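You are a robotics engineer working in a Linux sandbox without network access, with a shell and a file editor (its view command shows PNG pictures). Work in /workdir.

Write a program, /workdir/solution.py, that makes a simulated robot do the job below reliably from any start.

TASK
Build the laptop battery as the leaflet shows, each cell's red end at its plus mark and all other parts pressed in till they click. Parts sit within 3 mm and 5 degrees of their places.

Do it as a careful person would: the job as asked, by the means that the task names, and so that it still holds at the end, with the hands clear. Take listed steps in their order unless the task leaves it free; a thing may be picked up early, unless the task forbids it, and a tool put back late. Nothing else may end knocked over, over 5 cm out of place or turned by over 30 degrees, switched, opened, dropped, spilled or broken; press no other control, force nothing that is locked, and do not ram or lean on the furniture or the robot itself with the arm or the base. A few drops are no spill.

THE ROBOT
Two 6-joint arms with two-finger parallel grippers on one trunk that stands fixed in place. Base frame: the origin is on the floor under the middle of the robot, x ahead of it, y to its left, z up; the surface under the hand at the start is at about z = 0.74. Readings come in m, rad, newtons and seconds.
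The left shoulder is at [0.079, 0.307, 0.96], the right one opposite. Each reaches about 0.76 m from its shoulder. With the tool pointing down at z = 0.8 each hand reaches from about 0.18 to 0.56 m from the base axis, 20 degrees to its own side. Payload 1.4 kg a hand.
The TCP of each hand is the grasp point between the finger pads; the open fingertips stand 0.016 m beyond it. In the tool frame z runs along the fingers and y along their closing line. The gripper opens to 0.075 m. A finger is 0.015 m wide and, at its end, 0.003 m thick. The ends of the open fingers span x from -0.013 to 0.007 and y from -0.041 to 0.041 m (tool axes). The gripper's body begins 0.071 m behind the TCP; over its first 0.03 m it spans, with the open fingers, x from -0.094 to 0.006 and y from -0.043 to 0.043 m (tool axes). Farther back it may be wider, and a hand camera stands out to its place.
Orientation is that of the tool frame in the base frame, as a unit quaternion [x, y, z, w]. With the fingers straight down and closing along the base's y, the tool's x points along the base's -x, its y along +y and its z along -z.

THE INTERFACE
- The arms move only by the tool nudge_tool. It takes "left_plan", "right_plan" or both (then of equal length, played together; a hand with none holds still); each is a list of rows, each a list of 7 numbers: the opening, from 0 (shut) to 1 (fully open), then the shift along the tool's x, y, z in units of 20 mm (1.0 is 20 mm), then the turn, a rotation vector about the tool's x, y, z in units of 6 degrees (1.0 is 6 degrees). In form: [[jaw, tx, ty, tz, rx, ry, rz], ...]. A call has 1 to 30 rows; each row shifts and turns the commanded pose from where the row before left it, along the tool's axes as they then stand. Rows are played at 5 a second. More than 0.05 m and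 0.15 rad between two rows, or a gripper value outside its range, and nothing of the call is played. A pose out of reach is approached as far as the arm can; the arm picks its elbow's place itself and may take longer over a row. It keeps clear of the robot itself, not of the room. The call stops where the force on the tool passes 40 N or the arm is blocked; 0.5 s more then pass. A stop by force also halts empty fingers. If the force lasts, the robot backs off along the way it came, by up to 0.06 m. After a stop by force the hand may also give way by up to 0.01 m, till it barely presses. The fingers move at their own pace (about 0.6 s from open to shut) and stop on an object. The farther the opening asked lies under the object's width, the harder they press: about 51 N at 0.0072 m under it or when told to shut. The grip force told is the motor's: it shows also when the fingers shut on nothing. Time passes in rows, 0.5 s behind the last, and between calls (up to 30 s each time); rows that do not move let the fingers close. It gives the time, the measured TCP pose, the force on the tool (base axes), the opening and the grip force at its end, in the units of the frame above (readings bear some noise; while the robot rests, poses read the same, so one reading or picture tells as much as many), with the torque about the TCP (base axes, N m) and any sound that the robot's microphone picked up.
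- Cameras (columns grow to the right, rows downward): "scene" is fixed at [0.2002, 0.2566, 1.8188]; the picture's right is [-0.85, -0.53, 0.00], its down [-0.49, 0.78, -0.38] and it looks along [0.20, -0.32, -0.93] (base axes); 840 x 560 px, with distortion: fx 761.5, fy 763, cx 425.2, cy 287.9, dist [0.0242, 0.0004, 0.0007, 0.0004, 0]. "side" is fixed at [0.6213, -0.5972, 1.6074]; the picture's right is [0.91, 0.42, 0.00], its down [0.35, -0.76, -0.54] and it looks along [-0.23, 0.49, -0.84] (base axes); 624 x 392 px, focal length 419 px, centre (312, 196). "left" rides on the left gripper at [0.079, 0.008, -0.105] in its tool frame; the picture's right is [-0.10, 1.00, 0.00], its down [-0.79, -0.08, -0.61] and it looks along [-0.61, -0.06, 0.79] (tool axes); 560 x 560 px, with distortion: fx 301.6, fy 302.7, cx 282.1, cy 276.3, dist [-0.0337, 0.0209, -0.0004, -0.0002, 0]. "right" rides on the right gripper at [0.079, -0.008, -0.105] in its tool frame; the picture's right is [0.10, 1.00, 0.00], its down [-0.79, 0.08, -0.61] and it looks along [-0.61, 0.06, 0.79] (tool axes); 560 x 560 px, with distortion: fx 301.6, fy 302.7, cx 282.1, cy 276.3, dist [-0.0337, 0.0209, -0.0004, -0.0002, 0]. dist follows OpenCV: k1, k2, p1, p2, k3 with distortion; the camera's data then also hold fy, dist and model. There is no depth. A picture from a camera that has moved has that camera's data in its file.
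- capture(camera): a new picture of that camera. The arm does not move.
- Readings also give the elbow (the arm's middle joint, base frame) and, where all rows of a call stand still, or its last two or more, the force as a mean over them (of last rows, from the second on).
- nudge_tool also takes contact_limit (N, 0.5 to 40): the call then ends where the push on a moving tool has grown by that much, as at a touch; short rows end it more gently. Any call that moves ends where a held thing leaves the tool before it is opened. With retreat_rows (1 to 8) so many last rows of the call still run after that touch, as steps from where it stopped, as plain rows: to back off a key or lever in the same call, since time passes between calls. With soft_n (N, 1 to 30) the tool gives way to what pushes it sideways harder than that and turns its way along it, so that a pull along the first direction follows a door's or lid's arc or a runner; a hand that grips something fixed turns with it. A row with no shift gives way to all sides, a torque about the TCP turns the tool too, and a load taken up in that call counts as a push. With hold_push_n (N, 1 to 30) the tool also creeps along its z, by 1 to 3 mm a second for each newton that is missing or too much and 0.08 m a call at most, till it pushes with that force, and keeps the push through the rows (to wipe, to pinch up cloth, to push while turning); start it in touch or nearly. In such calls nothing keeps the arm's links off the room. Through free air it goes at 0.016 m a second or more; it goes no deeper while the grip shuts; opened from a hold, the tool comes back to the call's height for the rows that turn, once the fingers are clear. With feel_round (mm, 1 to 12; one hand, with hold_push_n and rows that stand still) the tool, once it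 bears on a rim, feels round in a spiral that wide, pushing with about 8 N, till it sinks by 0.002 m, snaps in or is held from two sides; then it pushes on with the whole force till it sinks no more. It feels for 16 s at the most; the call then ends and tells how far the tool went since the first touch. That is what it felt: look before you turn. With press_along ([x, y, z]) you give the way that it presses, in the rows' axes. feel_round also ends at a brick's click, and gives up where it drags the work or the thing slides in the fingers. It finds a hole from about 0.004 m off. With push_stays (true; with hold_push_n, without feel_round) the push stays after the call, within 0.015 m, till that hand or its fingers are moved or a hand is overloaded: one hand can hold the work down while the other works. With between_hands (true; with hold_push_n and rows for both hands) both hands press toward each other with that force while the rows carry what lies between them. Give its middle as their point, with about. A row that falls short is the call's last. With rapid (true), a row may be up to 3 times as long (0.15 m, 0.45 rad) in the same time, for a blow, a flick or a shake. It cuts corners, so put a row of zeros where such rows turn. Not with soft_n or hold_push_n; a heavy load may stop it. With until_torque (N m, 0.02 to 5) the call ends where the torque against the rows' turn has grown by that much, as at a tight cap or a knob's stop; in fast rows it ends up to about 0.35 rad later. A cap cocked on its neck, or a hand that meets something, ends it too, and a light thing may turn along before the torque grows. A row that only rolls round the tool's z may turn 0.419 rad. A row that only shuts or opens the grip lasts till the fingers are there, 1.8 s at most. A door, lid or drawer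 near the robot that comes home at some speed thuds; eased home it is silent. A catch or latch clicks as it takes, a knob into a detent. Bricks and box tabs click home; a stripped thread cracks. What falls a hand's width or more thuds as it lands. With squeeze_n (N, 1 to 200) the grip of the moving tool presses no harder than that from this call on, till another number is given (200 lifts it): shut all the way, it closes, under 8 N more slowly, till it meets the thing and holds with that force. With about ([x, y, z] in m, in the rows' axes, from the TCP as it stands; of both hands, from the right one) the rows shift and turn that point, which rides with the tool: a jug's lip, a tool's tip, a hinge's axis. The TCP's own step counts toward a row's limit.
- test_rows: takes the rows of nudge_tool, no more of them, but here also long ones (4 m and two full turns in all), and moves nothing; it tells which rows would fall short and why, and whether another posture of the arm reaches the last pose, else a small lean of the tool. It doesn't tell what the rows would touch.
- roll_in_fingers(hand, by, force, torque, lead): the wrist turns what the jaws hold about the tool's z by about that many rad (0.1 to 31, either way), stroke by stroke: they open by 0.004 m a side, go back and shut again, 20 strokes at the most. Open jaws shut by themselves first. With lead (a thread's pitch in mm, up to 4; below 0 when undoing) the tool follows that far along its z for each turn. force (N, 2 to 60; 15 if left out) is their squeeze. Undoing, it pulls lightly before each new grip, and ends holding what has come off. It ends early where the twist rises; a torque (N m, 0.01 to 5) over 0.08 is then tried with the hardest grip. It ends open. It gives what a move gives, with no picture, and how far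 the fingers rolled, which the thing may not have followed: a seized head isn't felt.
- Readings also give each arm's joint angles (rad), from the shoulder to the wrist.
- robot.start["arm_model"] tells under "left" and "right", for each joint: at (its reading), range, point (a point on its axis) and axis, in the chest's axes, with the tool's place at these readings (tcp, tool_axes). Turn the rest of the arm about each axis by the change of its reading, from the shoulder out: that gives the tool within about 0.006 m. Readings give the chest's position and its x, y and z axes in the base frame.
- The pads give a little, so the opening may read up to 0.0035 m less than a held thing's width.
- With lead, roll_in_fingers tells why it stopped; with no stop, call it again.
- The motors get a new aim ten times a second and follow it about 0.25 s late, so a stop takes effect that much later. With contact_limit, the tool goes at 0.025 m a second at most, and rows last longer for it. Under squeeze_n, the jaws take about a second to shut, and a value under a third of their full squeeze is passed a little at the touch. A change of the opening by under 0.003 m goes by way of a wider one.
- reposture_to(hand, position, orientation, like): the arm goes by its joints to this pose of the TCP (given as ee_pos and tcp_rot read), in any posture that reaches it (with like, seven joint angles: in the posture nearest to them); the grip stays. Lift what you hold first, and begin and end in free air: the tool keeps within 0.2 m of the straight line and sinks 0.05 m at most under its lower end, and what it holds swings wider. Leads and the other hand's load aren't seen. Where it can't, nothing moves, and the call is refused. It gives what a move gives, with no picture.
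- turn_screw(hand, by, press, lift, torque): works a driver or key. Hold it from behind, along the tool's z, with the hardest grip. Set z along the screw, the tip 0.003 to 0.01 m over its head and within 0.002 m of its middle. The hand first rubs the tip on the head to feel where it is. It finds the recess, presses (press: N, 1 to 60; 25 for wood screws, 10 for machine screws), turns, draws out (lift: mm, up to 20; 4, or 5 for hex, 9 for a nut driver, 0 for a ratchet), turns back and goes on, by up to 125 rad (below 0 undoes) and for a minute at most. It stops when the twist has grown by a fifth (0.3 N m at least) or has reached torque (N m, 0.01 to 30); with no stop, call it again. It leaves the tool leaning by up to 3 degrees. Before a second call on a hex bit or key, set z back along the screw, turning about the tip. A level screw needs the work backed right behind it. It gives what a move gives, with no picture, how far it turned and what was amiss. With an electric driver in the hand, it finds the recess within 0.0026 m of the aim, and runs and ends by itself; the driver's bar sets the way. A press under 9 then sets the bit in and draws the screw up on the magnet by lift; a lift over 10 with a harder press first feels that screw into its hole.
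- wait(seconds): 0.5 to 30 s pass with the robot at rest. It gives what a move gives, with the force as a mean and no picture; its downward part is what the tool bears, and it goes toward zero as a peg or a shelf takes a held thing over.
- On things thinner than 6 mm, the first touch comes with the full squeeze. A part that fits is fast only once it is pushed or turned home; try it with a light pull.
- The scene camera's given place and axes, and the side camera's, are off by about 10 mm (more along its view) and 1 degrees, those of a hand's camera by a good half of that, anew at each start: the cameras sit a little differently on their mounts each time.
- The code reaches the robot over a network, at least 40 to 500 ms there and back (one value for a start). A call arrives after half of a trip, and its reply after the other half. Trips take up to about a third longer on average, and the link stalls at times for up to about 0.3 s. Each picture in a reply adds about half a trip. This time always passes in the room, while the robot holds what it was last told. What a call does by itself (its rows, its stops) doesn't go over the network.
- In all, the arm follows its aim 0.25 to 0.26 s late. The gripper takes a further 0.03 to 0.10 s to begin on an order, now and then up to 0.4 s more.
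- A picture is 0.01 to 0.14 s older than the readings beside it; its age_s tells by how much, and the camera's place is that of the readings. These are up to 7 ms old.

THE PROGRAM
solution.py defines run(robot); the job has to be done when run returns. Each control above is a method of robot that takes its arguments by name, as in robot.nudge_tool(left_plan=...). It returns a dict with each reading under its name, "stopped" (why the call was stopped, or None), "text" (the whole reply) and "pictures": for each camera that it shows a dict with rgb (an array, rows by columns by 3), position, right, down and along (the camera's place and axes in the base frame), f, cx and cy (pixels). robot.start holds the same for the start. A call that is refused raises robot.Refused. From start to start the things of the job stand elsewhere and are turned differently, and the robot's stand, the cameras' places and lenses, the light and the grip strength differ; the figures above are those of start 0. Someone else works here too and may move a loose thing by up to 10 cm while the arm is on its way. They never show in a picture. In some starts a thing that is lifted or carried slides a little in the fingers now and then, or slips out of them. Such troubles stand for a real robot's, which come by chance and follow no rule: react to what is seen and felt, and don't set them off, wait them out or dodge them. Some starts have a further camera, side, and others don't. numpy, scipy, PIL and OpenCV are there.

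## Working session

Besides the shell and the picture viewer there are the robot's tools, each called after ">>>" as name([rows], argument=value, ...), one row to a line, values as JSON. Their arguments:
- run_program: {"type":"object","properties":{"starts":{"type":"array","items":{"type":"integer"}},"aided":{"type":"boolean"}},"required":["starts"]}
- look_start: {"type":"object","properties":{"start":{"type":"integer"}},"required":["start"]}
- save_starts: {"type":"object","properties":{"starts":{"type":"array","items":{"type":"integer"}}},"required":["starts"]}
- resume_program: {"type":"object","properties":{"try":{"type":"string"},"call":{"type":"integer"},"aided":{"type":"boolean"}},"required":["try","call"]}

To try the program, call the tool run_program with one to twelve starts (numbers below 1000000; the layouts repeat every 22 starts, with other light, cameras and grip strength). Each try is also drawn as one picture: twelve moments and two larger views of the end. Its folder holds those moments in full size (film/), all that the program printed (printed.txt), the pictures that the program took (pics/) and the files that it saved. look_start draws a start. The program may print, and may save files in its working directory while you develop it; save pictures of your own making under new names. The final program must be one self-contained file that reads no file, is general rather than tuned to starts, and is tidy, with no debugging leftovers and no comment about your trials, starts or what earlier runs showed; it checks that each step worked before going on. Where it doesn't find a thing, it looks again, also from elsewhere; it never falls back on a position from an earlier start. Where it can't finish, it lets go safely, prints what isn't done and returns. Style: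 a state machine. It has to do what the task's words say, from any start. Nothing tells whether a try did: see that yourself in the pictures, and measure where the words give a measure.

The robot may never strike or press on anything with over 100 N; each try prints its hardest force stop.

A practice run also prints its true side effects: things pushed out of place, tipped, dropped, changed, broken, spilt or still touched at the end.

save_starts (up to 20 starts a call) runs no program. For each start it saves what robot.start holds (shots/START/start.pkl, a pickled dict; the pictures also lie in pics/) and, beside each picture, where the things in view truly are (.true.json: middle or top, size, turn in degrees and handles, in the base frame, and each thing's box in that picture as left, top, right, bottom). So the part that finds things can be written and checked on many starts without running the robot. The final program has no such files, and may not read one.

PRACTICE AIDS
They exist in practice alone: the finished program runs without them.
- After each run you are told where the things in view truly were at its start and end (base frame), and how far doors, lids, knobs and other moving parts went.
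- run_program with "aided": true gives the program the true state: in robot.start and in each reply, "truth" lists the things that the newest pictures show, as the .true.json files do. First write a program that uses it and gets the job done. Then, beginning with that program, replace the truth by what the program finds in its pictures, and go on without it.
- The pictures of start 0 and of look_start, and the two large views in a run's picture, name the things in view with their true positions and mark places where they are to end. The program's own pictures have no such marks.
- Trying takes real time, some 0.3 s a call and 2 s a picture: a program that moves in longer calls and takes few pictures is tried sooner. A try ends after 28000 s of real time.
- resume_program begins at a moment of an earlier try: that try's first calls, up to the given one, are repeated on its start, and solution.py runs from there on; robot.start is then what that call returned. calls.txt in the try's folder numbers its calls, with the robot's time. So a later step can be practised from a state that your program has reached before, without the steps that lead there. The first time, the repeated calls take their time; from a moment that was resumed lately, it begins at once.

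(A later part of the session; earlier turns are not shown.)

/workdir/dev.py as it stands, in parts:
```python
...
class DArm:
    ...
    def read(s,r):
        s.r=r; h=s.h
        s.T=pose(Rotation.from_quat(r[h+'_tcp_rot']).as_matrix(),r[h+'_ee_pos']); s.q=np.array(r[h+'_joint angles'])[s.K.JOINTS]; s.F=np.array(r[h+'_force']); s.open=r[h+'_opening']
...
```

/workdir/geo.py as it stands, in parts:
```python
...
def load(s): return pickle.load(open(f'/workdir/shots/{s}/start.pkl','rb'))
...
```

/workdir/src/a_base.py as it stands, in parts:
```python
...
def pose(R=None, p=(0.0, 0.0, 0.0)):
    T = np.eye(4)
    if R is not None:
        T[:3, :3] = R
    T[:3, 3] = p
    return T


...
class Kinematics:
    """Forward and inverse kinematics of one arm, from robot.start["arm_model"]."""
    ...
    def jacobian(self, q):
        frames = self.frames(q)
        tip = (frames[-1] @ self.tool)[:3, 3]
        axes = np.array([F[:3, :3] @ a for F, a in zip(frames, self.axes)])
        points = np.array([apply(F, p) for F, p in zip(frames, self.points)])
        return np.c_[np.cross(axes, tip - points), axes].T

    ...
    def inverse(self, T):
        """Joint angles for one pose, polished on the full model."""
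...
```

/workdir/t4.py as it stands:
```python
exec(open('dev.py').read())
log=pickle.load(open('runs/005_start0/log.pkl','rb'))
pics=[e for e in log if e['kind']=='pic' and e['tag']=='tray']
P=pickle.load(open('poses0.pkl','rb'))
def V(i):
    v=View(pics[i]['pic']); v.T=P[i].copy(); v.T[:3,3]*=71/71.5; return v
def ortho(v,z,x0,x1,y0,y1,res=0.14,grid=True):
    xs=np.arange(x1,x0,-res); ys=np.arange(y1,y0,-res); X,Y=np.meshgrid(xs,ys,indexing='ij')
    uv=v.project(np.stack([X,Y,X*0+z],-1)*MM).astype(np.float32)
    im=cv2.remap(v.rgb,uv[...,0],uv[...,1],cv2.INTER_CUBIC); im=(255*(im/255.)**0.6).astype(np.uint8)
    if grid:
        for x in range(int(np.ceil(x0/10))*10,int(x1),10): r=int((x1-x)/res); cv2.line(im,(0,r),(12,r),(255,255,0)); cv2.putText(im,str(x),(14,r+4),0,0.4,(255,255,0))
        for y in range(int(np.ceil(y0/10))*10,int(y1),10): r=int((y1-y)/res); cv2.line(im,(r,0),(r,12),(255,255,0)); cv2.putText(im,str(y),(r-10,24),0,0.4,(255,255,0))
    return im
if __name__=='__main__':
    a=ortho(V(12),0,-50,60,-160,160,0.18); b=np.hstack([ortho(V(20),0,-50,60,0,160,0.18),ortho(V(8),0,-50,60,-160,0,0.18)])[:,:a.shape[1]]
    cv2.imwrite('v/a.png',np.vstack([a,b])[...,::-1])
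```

View /workdir/v/a.png

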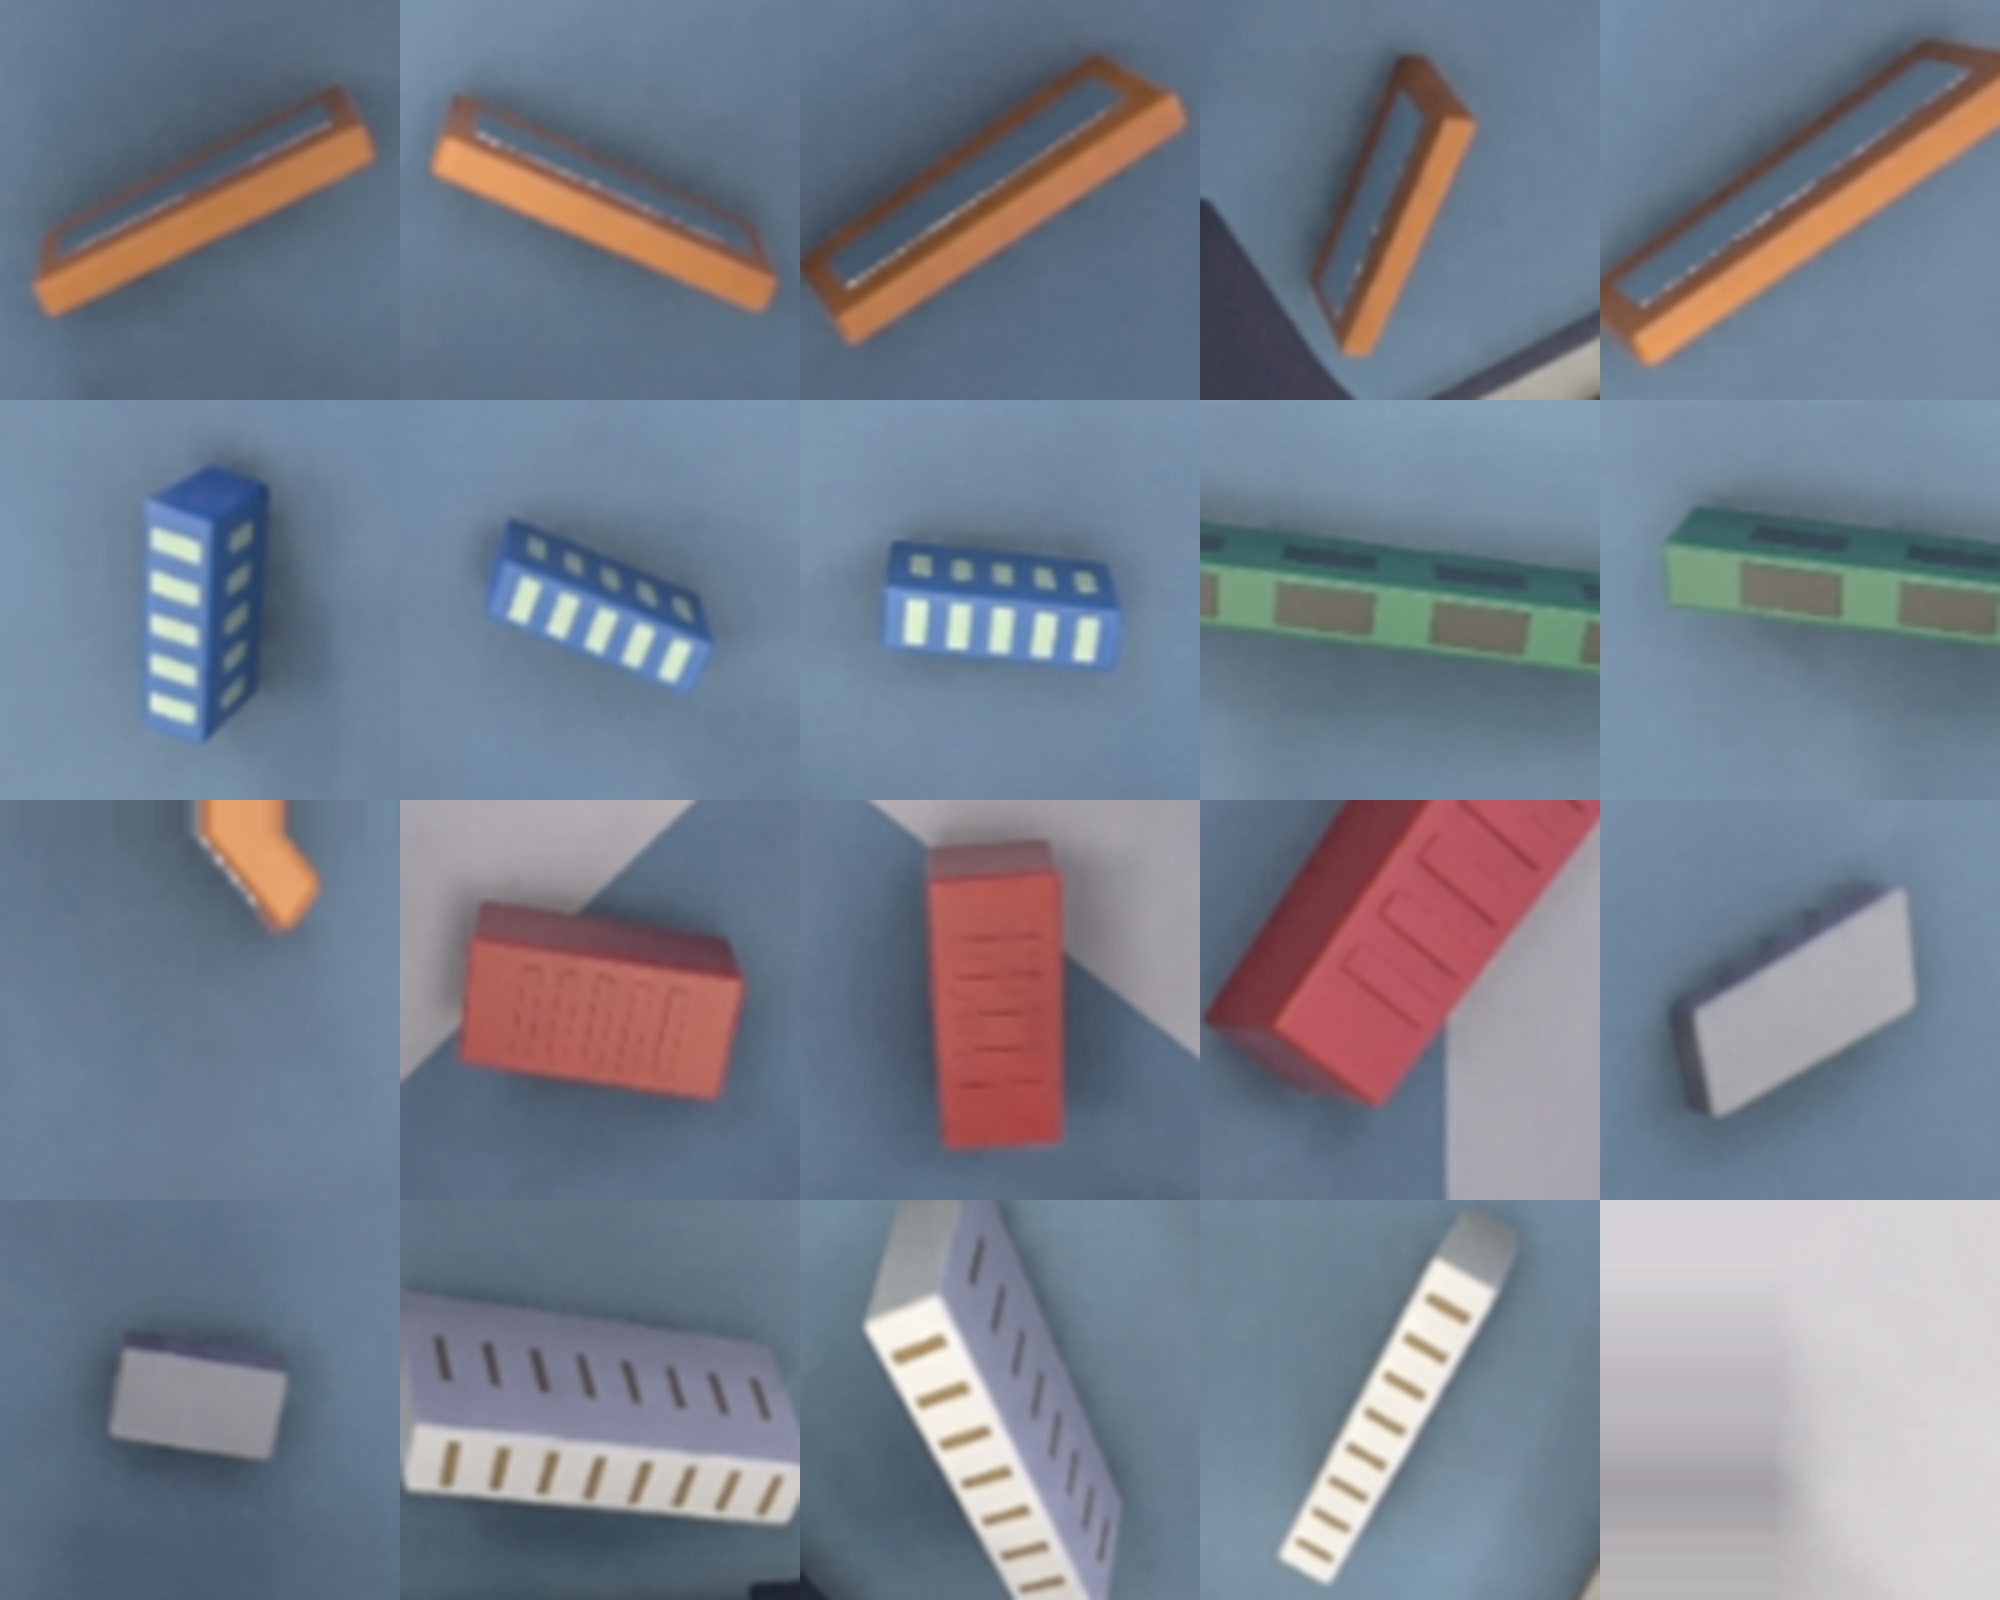

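View /workdir/v/b.png

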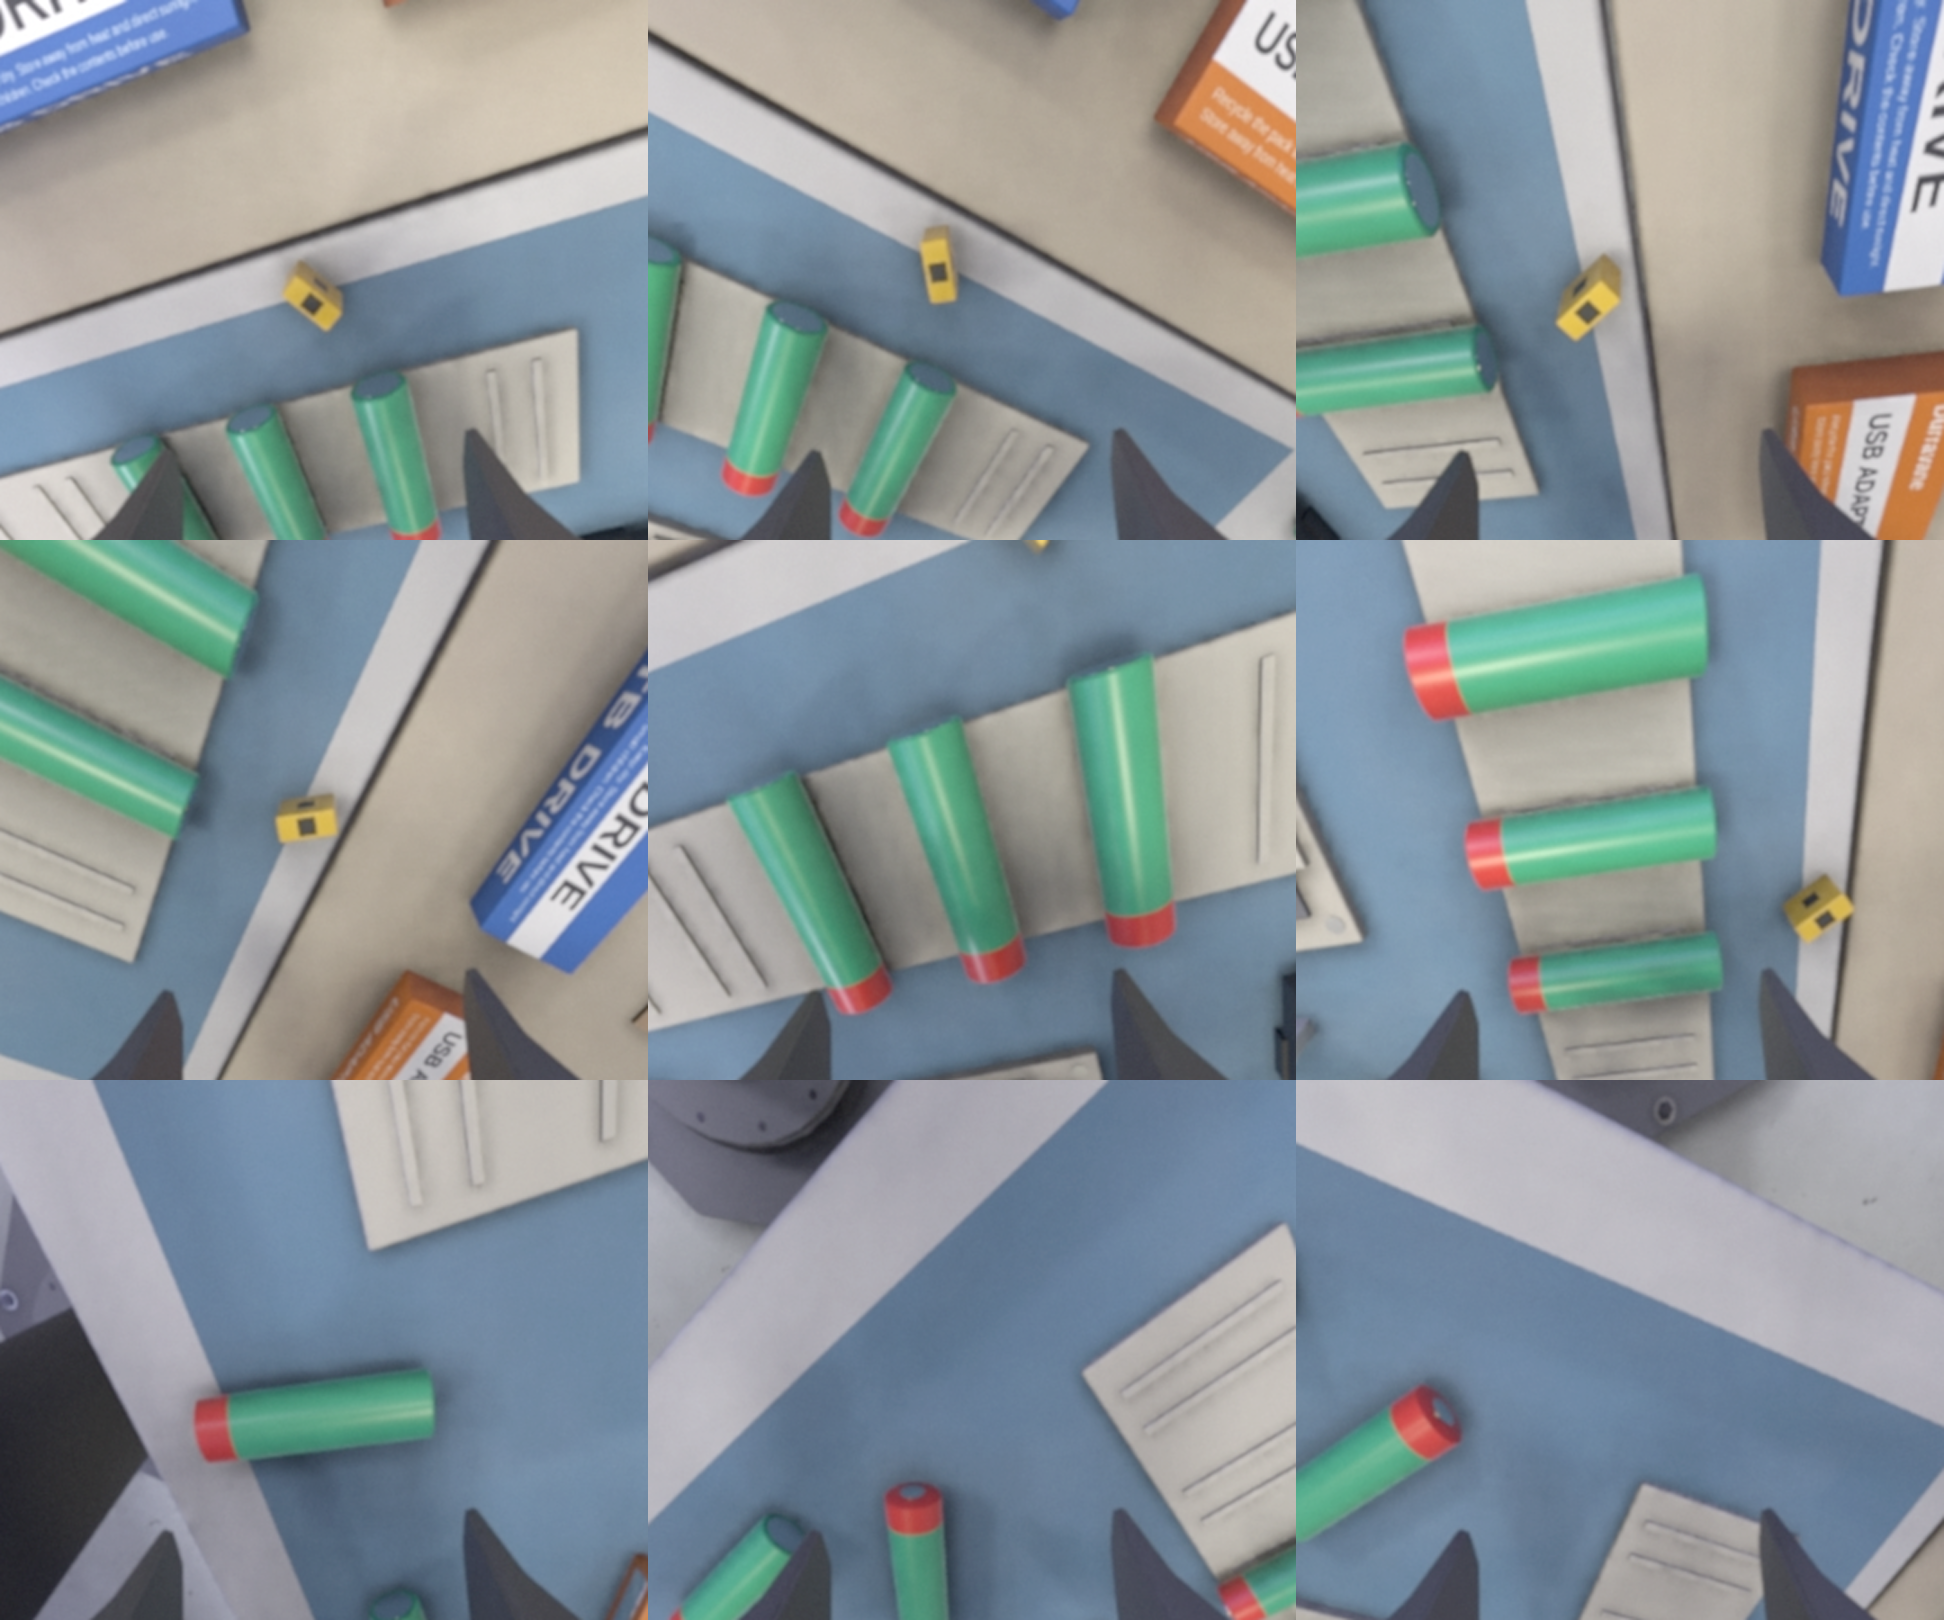

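```bash
cd /workdir; tail -30 runs/007_start0/printed.txt | cut -c1-900; OMP_NUM_THREADS=1 python3 t15.py; python3 -c "
import pickle
d=pickle.load(open('shots/0/start.pkl','rb')); print(d['arm_model']['right']); print(d.keys())"
```

```text
down 0.738 [ 0.3609 -0.3254  0.7534] [-1.5  0.7 16.6] None
down 0.734 [ 0.3609 -0.3254  0.7533] [-0.4 -0.4 19.3] None
down 0.73 [ 0.3609 -0.3254  0.7532] [-2.2  0.6 20.7] None
down 0.726 [ 0.3611 -0.3251  0.7529] [-3.3 -0.3 27.1] None
down 0.722 [ 0.361  -0.3252  0.7525] [-3.3  1.  27.2] None
[ 0.3538 -0.3256  0.7759]
STOP stopped in row 5 (right hand): the force on the tool changed by as much as was asked; the commanded pose now lies on the row's line, as far along as the tool got
[ 0.36   -0.3256  0.7552] [ 0.7 -0.3  1.1] stopped in row 5 (right hand): the force on the tool changed by as much as was asked; the commanded pose now lies on the row's line, as far along as the tool got clock: 185.1
left_ee_pos: [0.299, 0.403, 0.957]
left_tcp_rot: [-0.001, 1.0, 0.003, -0.003]
left_force: [0.8, 0.0, -0.5]
left_moment: [-0.02, -0.01, 0.01]
left_opening: 0.0749
left_gripper_force: 0.1
l
[ 0.36   -0.3256  0.7552] [ 0.   0.6 -0.3]
after up 40 [ 0.3545 -0.325   0.7884] [ 0.2 -1.1 -0.8]
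push [ 0.3632 -0.326   0.7544] [-0.5  1.7  9.3] None clock: 191.5
left_ee_pos: [0.299, 0.403, 0.957]
left_tcp_rot: [-0.001, 1.0, 0.003, -0.003]
left_force: [-0.1, 0.7, 0.8]
left_mean force: [-0.08, 0.07, -0.11]
left_moment: [0.0, 0.02, -0.01]
left_opening: 0.0749
left_gripper_force: 0.1
left_joint angles: [-0.344, 0.117, 0.0, 1.794, 1.234, 1.58, -0.34
[ 0.3632 -0.326   0.7544] [-1.1 -0.7 10.1]
after up 40 [ 0.3547 -0.325   0.7741] [ 0.2 -0.2 -1.9]
every row is in reach
{'stopped': None, 'text': "right hand would fall short: row 1 (row 1: the arm can't take that pose from this posture; short by 0.408 m and 0.0 rad; no clear posture reaches the last pose from here)", 'right hand would fall short': "row 1 (row 1: the arm can't take that pose from this posture; short by 0.408 m and 0.0 rad; no clear posture reaches the last pose from here)", 'truth': [{'name': 'green cell', 'centre': [0.304, 0.064, 0.749], 'size': [0.065, 0.018, 0.018], 'yaw': 171.0, 'tilt': 0, 'foot_top_z': [0.74, 0.758]}, {'name': 'green cell', 'centre': [0.314, -0.044, 0.749], 'size': [0.065, 0.018, 0.018], 'yaw': -85.0, 'tilt': 0, 'foot_top_z': [0.74, 0.758]}, {'name': 'green cell', 'centre': [0.434, 0.125, 0.753], 'size': [0.065, 0.018, 0.018], 'yaw': -90.0, 'tilt': 0, 'foot_top_z': [0.744, 0.762]}, {'name': 'green cell', 'centre': [0.476, 0.125, 0.753], 'size': [0.065, 0.018, 0.018],
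[[ 0.     10.5101  4.503   0.1424  0.0079 -0.0001]
 [ 0.      9.5834  4.2173  0.1253 -0.0231 -0.0005]
 [ 0.      8.9992  3.8832  0.047  -0.1543 -0.0005]
 [ 0.      8.9038  4.0452  0.1264  0.0279  0.0009]] [0.     0.7416 0.2035 0.1248 0.0381 0.0005]
off 0.003 rms mm [0.56 1.05 0.4 ] deg [0.09 0.19 0.14]
     [[9.6, -3.5, -6.5, -4.9, -6.8, 2.9], [1.2, -2.9, 18.0, 2.9, -3.8, -12.0], [0.0, 0.0, 0.0, -0.0, 0.0, -0.0], [-0.0, -0.0, 0.0, -0.0, -0.0, -0.0], [-1.3, -0.8, -2.5, 4.4, -6.8, 0.1], [0.0, 0.0, 0.0, 0.0, 0.0, 0.0]]
+grav 0.003 rms mm [0.47 1.02 0.39] deg [0.08 0.18 0.14]
     [[10.3, -2.6, -6.5, -4.2, -6.9, 3.3], [1.5, -20.8, 20.1, 6.1, -1.8, -11.3], [-0.0, 1.0, 0.1, 12.0, 20.0, -1.3], [0.0, -0.0, -0.0, 0.0, 0.0, 0.0], [-1.4, -0.7, 0.2, 3.1, -6.4, 0.0], [0.0, 0.0, 0.0, 0.0, 0.0, 0.0]]
+backlash 0.001 rms mm [0.36 0.5  0.27] deg [0.08 0.15 0.07]
+backlash 0.003 rms mm [0.34 0.47 0.29] deg [0.08 0.14 0.06]
     [[7.2, 0.5, -7.0, -1.6, -5.0, 2.2], [0.3, -24.6, -0.8, 9.2, 1.1, -14.0], [0.0, 1.5, 3.3, 11.8, 12.4, -0.1], [-2.8, -1.1, 0.4, -0.9, -1.2, -0.8], [-1.9, -0.5, -0.7, 3.1, -5.6, -0.3], [0.0, 0.0, 0.0, 0.0, 0.0, 0.0]]
+backlash 0.006 rms mm [0.35 0.56 0.29] deg [0.08 0.15 0.07]
+ecc 0.001 rms mm [0.33 0.39 0.25] deg [0.08 0.14 0.08]
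+ecc 0.003 rms mm [0.32 0.36 0.28] deg [0.07 0.14 0.08]
     [[5.0, -0.0, -6.8, -1.6, -3.6, 2.1], [2.6, -15.3, -10.8, 8.7, 1.5, -13.6], [-0.0, 0.8, 4.4, 7.5, 30.3, -0.3], [-2.5, -1.1, 0.5, -0.8, -1.2, -0.4], [-1.8, -0.6, -1.7, 3.3, -4.9, -0.2], [-7.1, 2.9, 0.0, -2.9, 10.7, -0.7]]
+ecc 0.006 rms mm [0.33 0.48 0.27] deg [0.08 0.14 0.09]
{'at': [0.15237, 0.05934, 0.0, 1.84516, 1.22941, 1.56277, 0.15237], 'range': [[-2.58309, 3.01942], [-1.53589, 2.05949], [0.0, 0.0], [0.03491, 3.05433], [-1.53589, 1.53589], [0.03491, 3.10669], [-2.05949, 2.05949]], 'point': [[0.06, -0.3, -0.0409], [0.0798, -0.2969, 0.0], [0.0798, -0.2969, 0.0], [0.0952, -0.2946, 0.2635], [0.3435, -0.2564, 0.24], [0.3831, -0.2504, 0.1663], [0.3443, -0.2561, 0.1307]], 'axis': [[0.0, 0.0, 1.0], [-0.1518, 0.9884, 0.0], [0.0, 0.0, 0.0], [-0.1518, 0.9884, 0.0], [-0.1518, 0.9884, 0.0], [-0.9884, -0.1518, -0.0077], [0.0064, 0.0091, -0.9999]], 'slides': [False, False, False, False, False, False, False], 'tcp': [0.3011, -0.2549, -0.0006], 'tool_axes': [[-1.0, 0.0, -0.0064], [0.0, 1.0, 0.0091], [0.0064, 0.0091, -0.9999]]}
dict_keys(['stopped', 'text', 'clock', 'left_ee_pos', 'left_tcp_rot', 'left_force', 'left_moment', 'left_opening', 'left_gripper_force', 'left_joint angles', 'left_elbow', 'right_ee_pos', 'right_tcp_rot', 'right_force', 'right_moment', 'right_opening', 'right_gripper_force', 'right_joint angles', 'right_elbow', 'chest position', 'chest axes', 'pictures', 'arm_model'])
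```

```bash
cd /workdir; cat > t19.py <<'E'
exec(open('dev.py').read())
for run in ('007','005'):
    log=pickle.load(open('runs/%s_start0/log.pkl'%run,'rb')); st=log[0]['r']
    h='right'; K=Kinematics(st['arm_model'][h],pose(np.array(st['chest axes']).T,st['chest position']))
    E=[];TA=[];Q=[]
    for e in log:
        if e['kind']!='move' or e['h']!=h: continue
        r=e['r']
        if r['stopped']: break
        T=pose(Rotation.from_quat(r[h+'_tcp_rot']).as_matrix(),r[h+'_ee_pos']); q=K.inverse(T)[0]; qc=K.inverse(e['cmd'])[0]
        E.append(qc-q); TA.append(-K.jacobian(q).T@np.r_[r[h+'_force'],r[h+'_moment']]); Q.append(q)
    E=np.array(E);TA=np.array(TA)
    print(len(E))
    for j in range(6):
        A=np.c_[E[:,j],np.ones(len(E))]; c=np.linalg.lstsq(A,TA[:,j],rcond=None)[0]; print(j,c,np.std(TA[:,j]-A@c).round(3),np.std(E[:,j]).round(4))
    if run=='007':
        for e,t in zip(E[-16:],TA[-16:]): print((e*1000).round(0),t.round(2))
    else:
        for e,t in zip(E[:30],TA[:30]): print((e*1000).round(0),t.round(2))
E
OMP_NUM_THREADS=1 python3 t19.py
```

```text
127
0 [7.3899 0.0724] 0.19 0.0084
1 [33.3371  0.2952] 1.047 0.0221
2 [21.558   0.4467] 0.697 0.0174
3 [ 4.4581 -0.1538] 0.565 0.0245
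4 [-4.7945 -0.0115] 0.089 0.0071
5 [5.8695 0.0214] 0.042 0.0077
[-20. -25. -18.  30.  -5. -14.] [-0.16  0.27  0.73  0.44  0.08 -0.06]
[-21. -24. -22.  35.  -7. -15.] [-0.22  0.13  0.43  0.25  0.1  -0.02]
[-19.  -7. -12.  28.  -7. -11.] [ 0.3   0.11 -0.05 -0.1  -0.18  0.05]
[-20.  -8. -13.  32.  -7. -12.] [-0.06  0.31 -0.1  -0.27  0.04 -0.02]
[-19.  -8. -11.  30.  -7. -11.] [-0.11  0.45  0.31 -0.02  0.03 -0.  ]
[-19.  -3. -12.  25.  -7. -11.] [-0.01  0.96  0.47 -0.14 -0.01 -0.02]
[-18.   8. -10.  13.  -7. -10.] [-0.17  1.64  0.6  -0.42  0.05 -0.06]
[-18.  18.  -8.  -0.  -7. -10.] [-0.22  2.68  1.24 -0.43  0.04 -0.02]
[-18.  29.  -6. -12.  -7. -10.] [-0.26  2.62  0.73 -0.83  0.13 -0.08]
[-16.  41.  -8. -21.  -5. -10.] [-0.19  3.88  1.25 -1.08  0.06 -0.08]
[-17.  48.   1. -42.  -6.  -9.] [-0.17  4.33  1.5  -1.11  0.03 -0.03]
[-17.  59.   2. -55.  -6.  -9.] [ 0.19  5.27  2.28 -1.01 -0.15 -0.04]
[-17.  71.   3. -67.  -6.  -9.] [-0.1   5.32  1.71 -1.48 -0.01 -0.05]
[-18.  78.   9. -85.  -6. -10.] [ 0.22  7.11  2.29 -1.82 -0.17 -0.03]
[-18.  88.  11. -98.  -6. -10.] [-0.2   7.18  2.32 -1.8  -0.01 -0.06]
[-15. -24. -35.  50.  -5.  -7.] [-0.19 -0.35  0.11  0.34  0.12 -0.07]
70
0 [-8.7211  0.0114] 0.274 0.0042
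1 [-14.8312  -0.1563] 0.395 0.0146
2 [42.4335 -0.1154] 0.7 0.0101
3 [-34.2392  -0.0221] 0.576 0.0076
4 [ 2.038  -0.0094] 0.096 0.0069
5 [1.004  0.0081] 0.067 0.007
[ 2. 16. -7. -7.  8.  6.] [ 0.12 -0.72 -1.23 -0.8  -0.12  0.12]
[-2. 17. -9. -5.  6. -4.] [ 0.15 -0.18 -0.64 -0.59 -0.05  0.  ]
[  5. -23.  16.  -9.   4.  -4.] [-0.03  0.2   0.83  0.62 -0.01  0.11]
[  5. -23.  19. -12.   8.  -7.] [-0.    0.1   0.3   0.2  -0.    0.01]
[ -5. -15.  -7.  -1.  -8.   2.] [-0.26 -1.07 -1.29 -0.57 -0.03  0.15]
[  2. -16.  13. -17.   4.  -6.] [-0.02 -0.02  0.27  0.21  0.02 -0.05]
[ -1.  17. -11.   6.  -5.  -4.] [-0.35 -0.88 -1.66 -1.13  0.1   0.02]
[ 2.  8.  0.  7. -4.  8.] [ 0.2   0.09  0.04 -0.01 -0.09  0.04]
[  3. -24.  15.  -9.  -2.  -9.] [-0.51  0.18  1.13  1.    0.19  0.09]
[  2. -24.  21.  -9.   5. -10.] [-0.51 -0.22  0.36  0.43  0.25  0.08]
[ -6. -18.  10.  -3.  -6.   2.] [ 0.24  0.28  1.26  0.98 -0.12 -0.15]
[  5. -21.   8.  -6.   5.  -2.] [ 0.17  0.2   0.71  0.47 -0.06 -0.07]
[-5.  7.  7. -2. -7. -8.] [-0.06 -0.51 -1.32 -1.03 -0.01  0.05]
[ 1.  9.  3.  1. -5.  7.] [ 0.18 -0.96 -1.77 -1.51 -0.09  0.14]
[  2. -21.  13. -11.  -2.  -9.] [-0.08  0.07  0.74  0.71  0.04  0.07]
[  3. -17.  15.   3.  11.  -8.] [0.04 0.16 0.18 0.1  0.   0.02]
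[ -6. -23.  15. -11.  -5.   1.] [ 0.06  0.2   0.26  0.12 -0.02 -0.  ]
[  2. -24.  17. -13.   8.  -8.] [ 0.31 -0.01  0.6   0.46 -0.14 -0.02]
[-5.  9. -9. 12. -5. -7.] [-0.56 -0.88 -1.53 -1.12  0.17  0.02]
[ 3.  2. 13.  2. -7.  7.] [-0.26 -0.62 -0.9  -0.97  0.07  0.11]
[  1. -26.  13. -10.   0. -13.] [ 0.15  0.59  1.22  1.11 -0.02  0.05]
[  1.   4.   9.  -1.  10. -11.] [ 1.02 -1.4  -1.77 -1.2  -0.03 -0.23]
[ -5. -20.   3.   1.  -5.   7.] [ 0.44  0.3   0.75  0.56 -0.14 -0.11]
[  2. -18.   9.  -9.   6. -10.] [-0.12 -0.21  0.54  0.54  0.01 -0.07]
[ -9.  20. -20.  15.  -8. -15.] [ 0.39 -1.04 -1.43 -1.11 -0.12  0.12]
[ -0. -18.   1.  13.  -6.   4.] [-0.06  0.88  1.55  1.15  0.05 -0.19]
[  5. -24.  20. -18.  13.  -8.] [-0.49  0.7   0.95  0.55  0.18 -0.12]
[ -3.  20. -26.  21.  -4. -10.] [-0.14 -0.29 -0.84 -0.7   0.01 -0.04]
[ -2.  15. -15.  12.  -5.  -6.] [ 0.09 -0.58 -0.71 -0.39 -0.04  0.  ]
[-1.  8. -8.  9. -1. -3.] [ 0.11  0.29  0.15 -0.02 -0.05  0.  ]
```

```bash
cd /workdir; df -h . | tail -1; du -sh runs/*; ls runs/006_start0/pics | head -12; cat runs/006_start0/pics/$(ls runs/006_start0/pics | grep json | sed -n 8p); head -8 runs/006_start0/calls.txt | cut -c1-200; cat t6.py | head -60
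```

```text
/dev/vda        252G  1.9G   80G   3% /
2.0M	runs/002_start1
26M	runs/004_start0
107M	runs/005_start0
73M	runs/006_start0
14M	runs/007_start0
6.7M	runs/008_start0
000_left.json
000_left.png
000_right.json
000_right.png
000_scene.json
000_scene.png
000_side.json
000_side.png
002_right.json
002_right.png
004_right.json
004_right.png
{"position": [0.2203, -0.2642, 1.0642], "right": [-0.0978, 0.9952, 0.0075], "down": [0.7829, 0.0723, 0.618], "along": [0.6144, 0.0664, -0.7862], "f": 301.6, "cx": 282.1, "cy": 276.3, "fy": 302.7, "dist": [-0.0337, 0.0209, -0.0004, -0.0002, 0], "model": "radial", "age_s": 0.028}1 1.2 s nudge_tool
2 1.3 s capture
3 2.7 s nudge_tool
4 2.8 s capture
5 4.6 s nudge_tool
6 4.6 s capture
7 6.0 s nudge_tool
8 6.1 s capture
from t4 import *
par=dict(fx0=-22.7,fx1=32.7,fy=134.4,jx0=-33.5,jx1=43.5,jy=145.8,jz=-3.5,jb=-6,wi=20.5,wo=22.5,bi=30.5,h=8,ei=109.7,eo=111.9,
 dw=1.4,dl=32.4,dh=7.7,rx=18.1,rh=1.6,rl=32.5,ch=7,c0=103.5,c1=22.5,c1b=14.0,c2=-25.5,c2b=-36.3,c3=-64,c3b=-79,c4=-96.5,ct=1.5,
 px0=-10.5,px1=20.5,py0=117.6,py1=132.6,pt=1.5,ph=3.5,sx0=-29,sx1=-24,sy=60,sh=1,tx0=-7.5,tx1=17.5,ty0=136,ty1=141,pl=6.4,pw=1.6,ml=5,mw=1.65,mo=20.6,mr=11)
def build(p,spacing=1.5):
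    class P: pass
    [setattr(P,k,v) for k,v in p.items()]
    B=[('jig',P.jx0,P.jx1,-P.jy,P.jy,P.jb,P.jz),('tray',P.fx0,P.fx1,-P.fy,P.fy,P.jz,-0.05),
       ('tray',P.fx0,-P.wi,-P.eo,P.eo,0,P.h),('tray',P.bi,P.fx1,-P.eo,P.eo,0,P.h),('tray',P.wi,P.wo,-P.ei,P.ei,0,P.h),
       ('jig',P.sx0,P.sx1,-P.sy,P.sy,P.jz,P.sh),('jig',10-P.sx1,10-P.sx0,-P.sy,P.sy,P.jz,P.sh)]
    for k in (-71,0,71):
        B+=[('tray',-P.dw,P.dw,k-P.dl,k+P.dl,0,P.dh),('tray',P.rx,P.wi,k-P.rl,k+P.rl,0,P.rh),('tray',-P.wi,-P.rx,k-P.rl,k+P.rl,0,P.rh)]
        for x in (-P.mr,P.mr):
            B+=[('plus',x-P.pl,x+P.pl,k-P.mo-P.pw,k-P.mo+P.pw,-.05,0),('plus',x-P.pw,x+P.pw,k-P.mo-P.pl,k-P.mo+P.pl,-.05,0),('minus',x-P.mw,x+P.mw,k+P.mo-P.ml,k+P.mo+P.ml,-.05,0)]
    for a,b in ((P.c0,P.c1),(P.c1b,P.c2),(P.c2b,P.c3),(P.c3b,P.c4)):
        B+=[('tray',P.wo,P.bi,a,a+P.ct,0,P.ch),('tray',P.wo,P.bi,b-P.ct,b,0,P.ch)]
    for s in (-1,1):
        S=lambda a,b:sorted((s*a,s*b))
        B+=[('tray',-P.wi,P.bi,*S(P.ei,P.eo),0,P.h),('tray',P.px0,P.px1,*S(P.py0-P.pt,P.py0),0,P.ph),('tray',P.px0,P.px1,*S(P.py1,P.py1+P.pt),0,P.ph),
            ('tray',P.px0-P.pt,P.px0,*S(P.py0,P.py1),0,P.ph),('tray',P.px1,P.px1+P.pt,*S(P.py0,P.py1),0,P.ph),('jig',P.tx0,P.tx1,*S(P.ty0,P.ty1),P.jz,P.sh)]
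    return B
def crude(v):
    y,x=np.mgrid[:560,:560]; v.hidden=((y>232)&((x<215)|(x>345)|(y>430))&(abs(x-280)<95+(y-232)*1.0)); return v
def shapefit(par,build,views,Ts,reaches,spread=None,fixed=(),others=None):
    from scipy.spatial import cKDTree
    keys=[k for k in par if k not in fixed]; x=np.array([par[k] for k in keys],float)
    for it,rng in enumerate(reaches):
        mk=lambda x:build({**par,**dict(zip(keys,x))})
        sh=Shape(mk(x)); b0=np.array([s[1:] for s in mk(x)],float).reshape(-1,3,2); dX=[]
        for j in range(len(x)):
            b=(np.sort(np.array([s[1:] for s in mk(x+np.eye(len(x))[j]*0.01)],float).reshape(-1,3,2),2)-np.sort(b0,2))/0.01*MM
            dX.append(b[sh.solid,:,0]+sh.share*(b[...,1]-b[...,0])[sh.solid])
        dX=np.array(dX); tree=cKDTree(sh.points); Js=[];Ss=[];Ms=[];shs=[]
        for n,v in enumerate(views):
            ot=others[n] if others else []
            if spread is not None and it>0:
                M,s_,_=fit_motion(v,[(sh,Ts[n])],ot,Ts[n],spread,[2,2]); Ts[n]=M@Ts[n]; shs.append(s_)
            f=edge_matches(v,[(sh,Ts[n])],ot,rng,it>1,most=3000)
            if f is None: continue
            X,nr,shift,merit=f; k=tree.query(apply(inv(Ts[n]),X))[1]; uv=v.project(X)
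            G=np.stack([((v.project(X+e*1e-5)-uv)*nr).sum(1)/1e-5 for e in Ts[n][:3,:3].T],1)
            Js.append(np.einsum('pkc,kc->kp',dX[:,k],G)); Ss.append(shift); Ms.append(merit)
        J=np.vstack(Js); S=np.vstack(Ss); Mt=np.vstack(Ms); d=np.zeros(len(x))
        for width in np.geomspace(rng/1.5,0.6,10):
            w=Mt*np.exp(-0.5*((S-(J@d)[:,None])/width)**2); w/=w.sum(1,keepdims=True)+0.15
            H=(J*w.sum(1)[:,None]).T@J+np.eye(len(x))*2; d=np.linalg.solve(H,J.T@(w*S).sum(1))
        x+=d; print(it,len(J),round(w.sum(1).mean(),3),np.round(shs,2) if it==len(reaches)-1 else '')
    out={**par,**{k:round(float(a),2) for k,a in zip(keys,x)}}; print(out); return out
def overlay(v,bodies,scale=3,col=(255,255,0),gamma=0.6):
    im=cv2.resize((255*(v.rgb/255.)**gamma).astype(np.uint8),None,fx=scale,fy=scale,interpolation=cv2.INTER_CUBIC)
    for sh,T in bodies:
        X=apply(T,sh.edges(apply(inv(T),v.T[:3,3]))[0]); C=apply(inv(v.T),X); uv=v.pixels(C); k=np.nonzero(v.inside(uv,1)&(C[:,2]>0.02))[0]
        k=k[cast(v,bodies,C[k]/C[k,2:])[0]>C[k,2]-0.4*MM]
        for u in uv[k]: im[int((u[1]+.5)*scale),int((u[0]+.5)*scale)]=col
    return im
if __name__=='__main__':
    ids=[0,1,2,6,7,8,9,12,13,14,15,17,18,19,20,21,23]; views=[crude(V(i)) for i in ids]; Ts=[np.eye(4) for v in views]
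    p=shapefit(par,build,views,Ts,[4,4,3,3,2,2,2],spread=[.001]*3+[.01]*3)
    pickle.dump(p,open('traypar.pkl','wb')); ims=[]
    for i,box in ((17,(0,0,560,130)),(8,(130,0,410,200)),(23,(280,0,560,200))):
```

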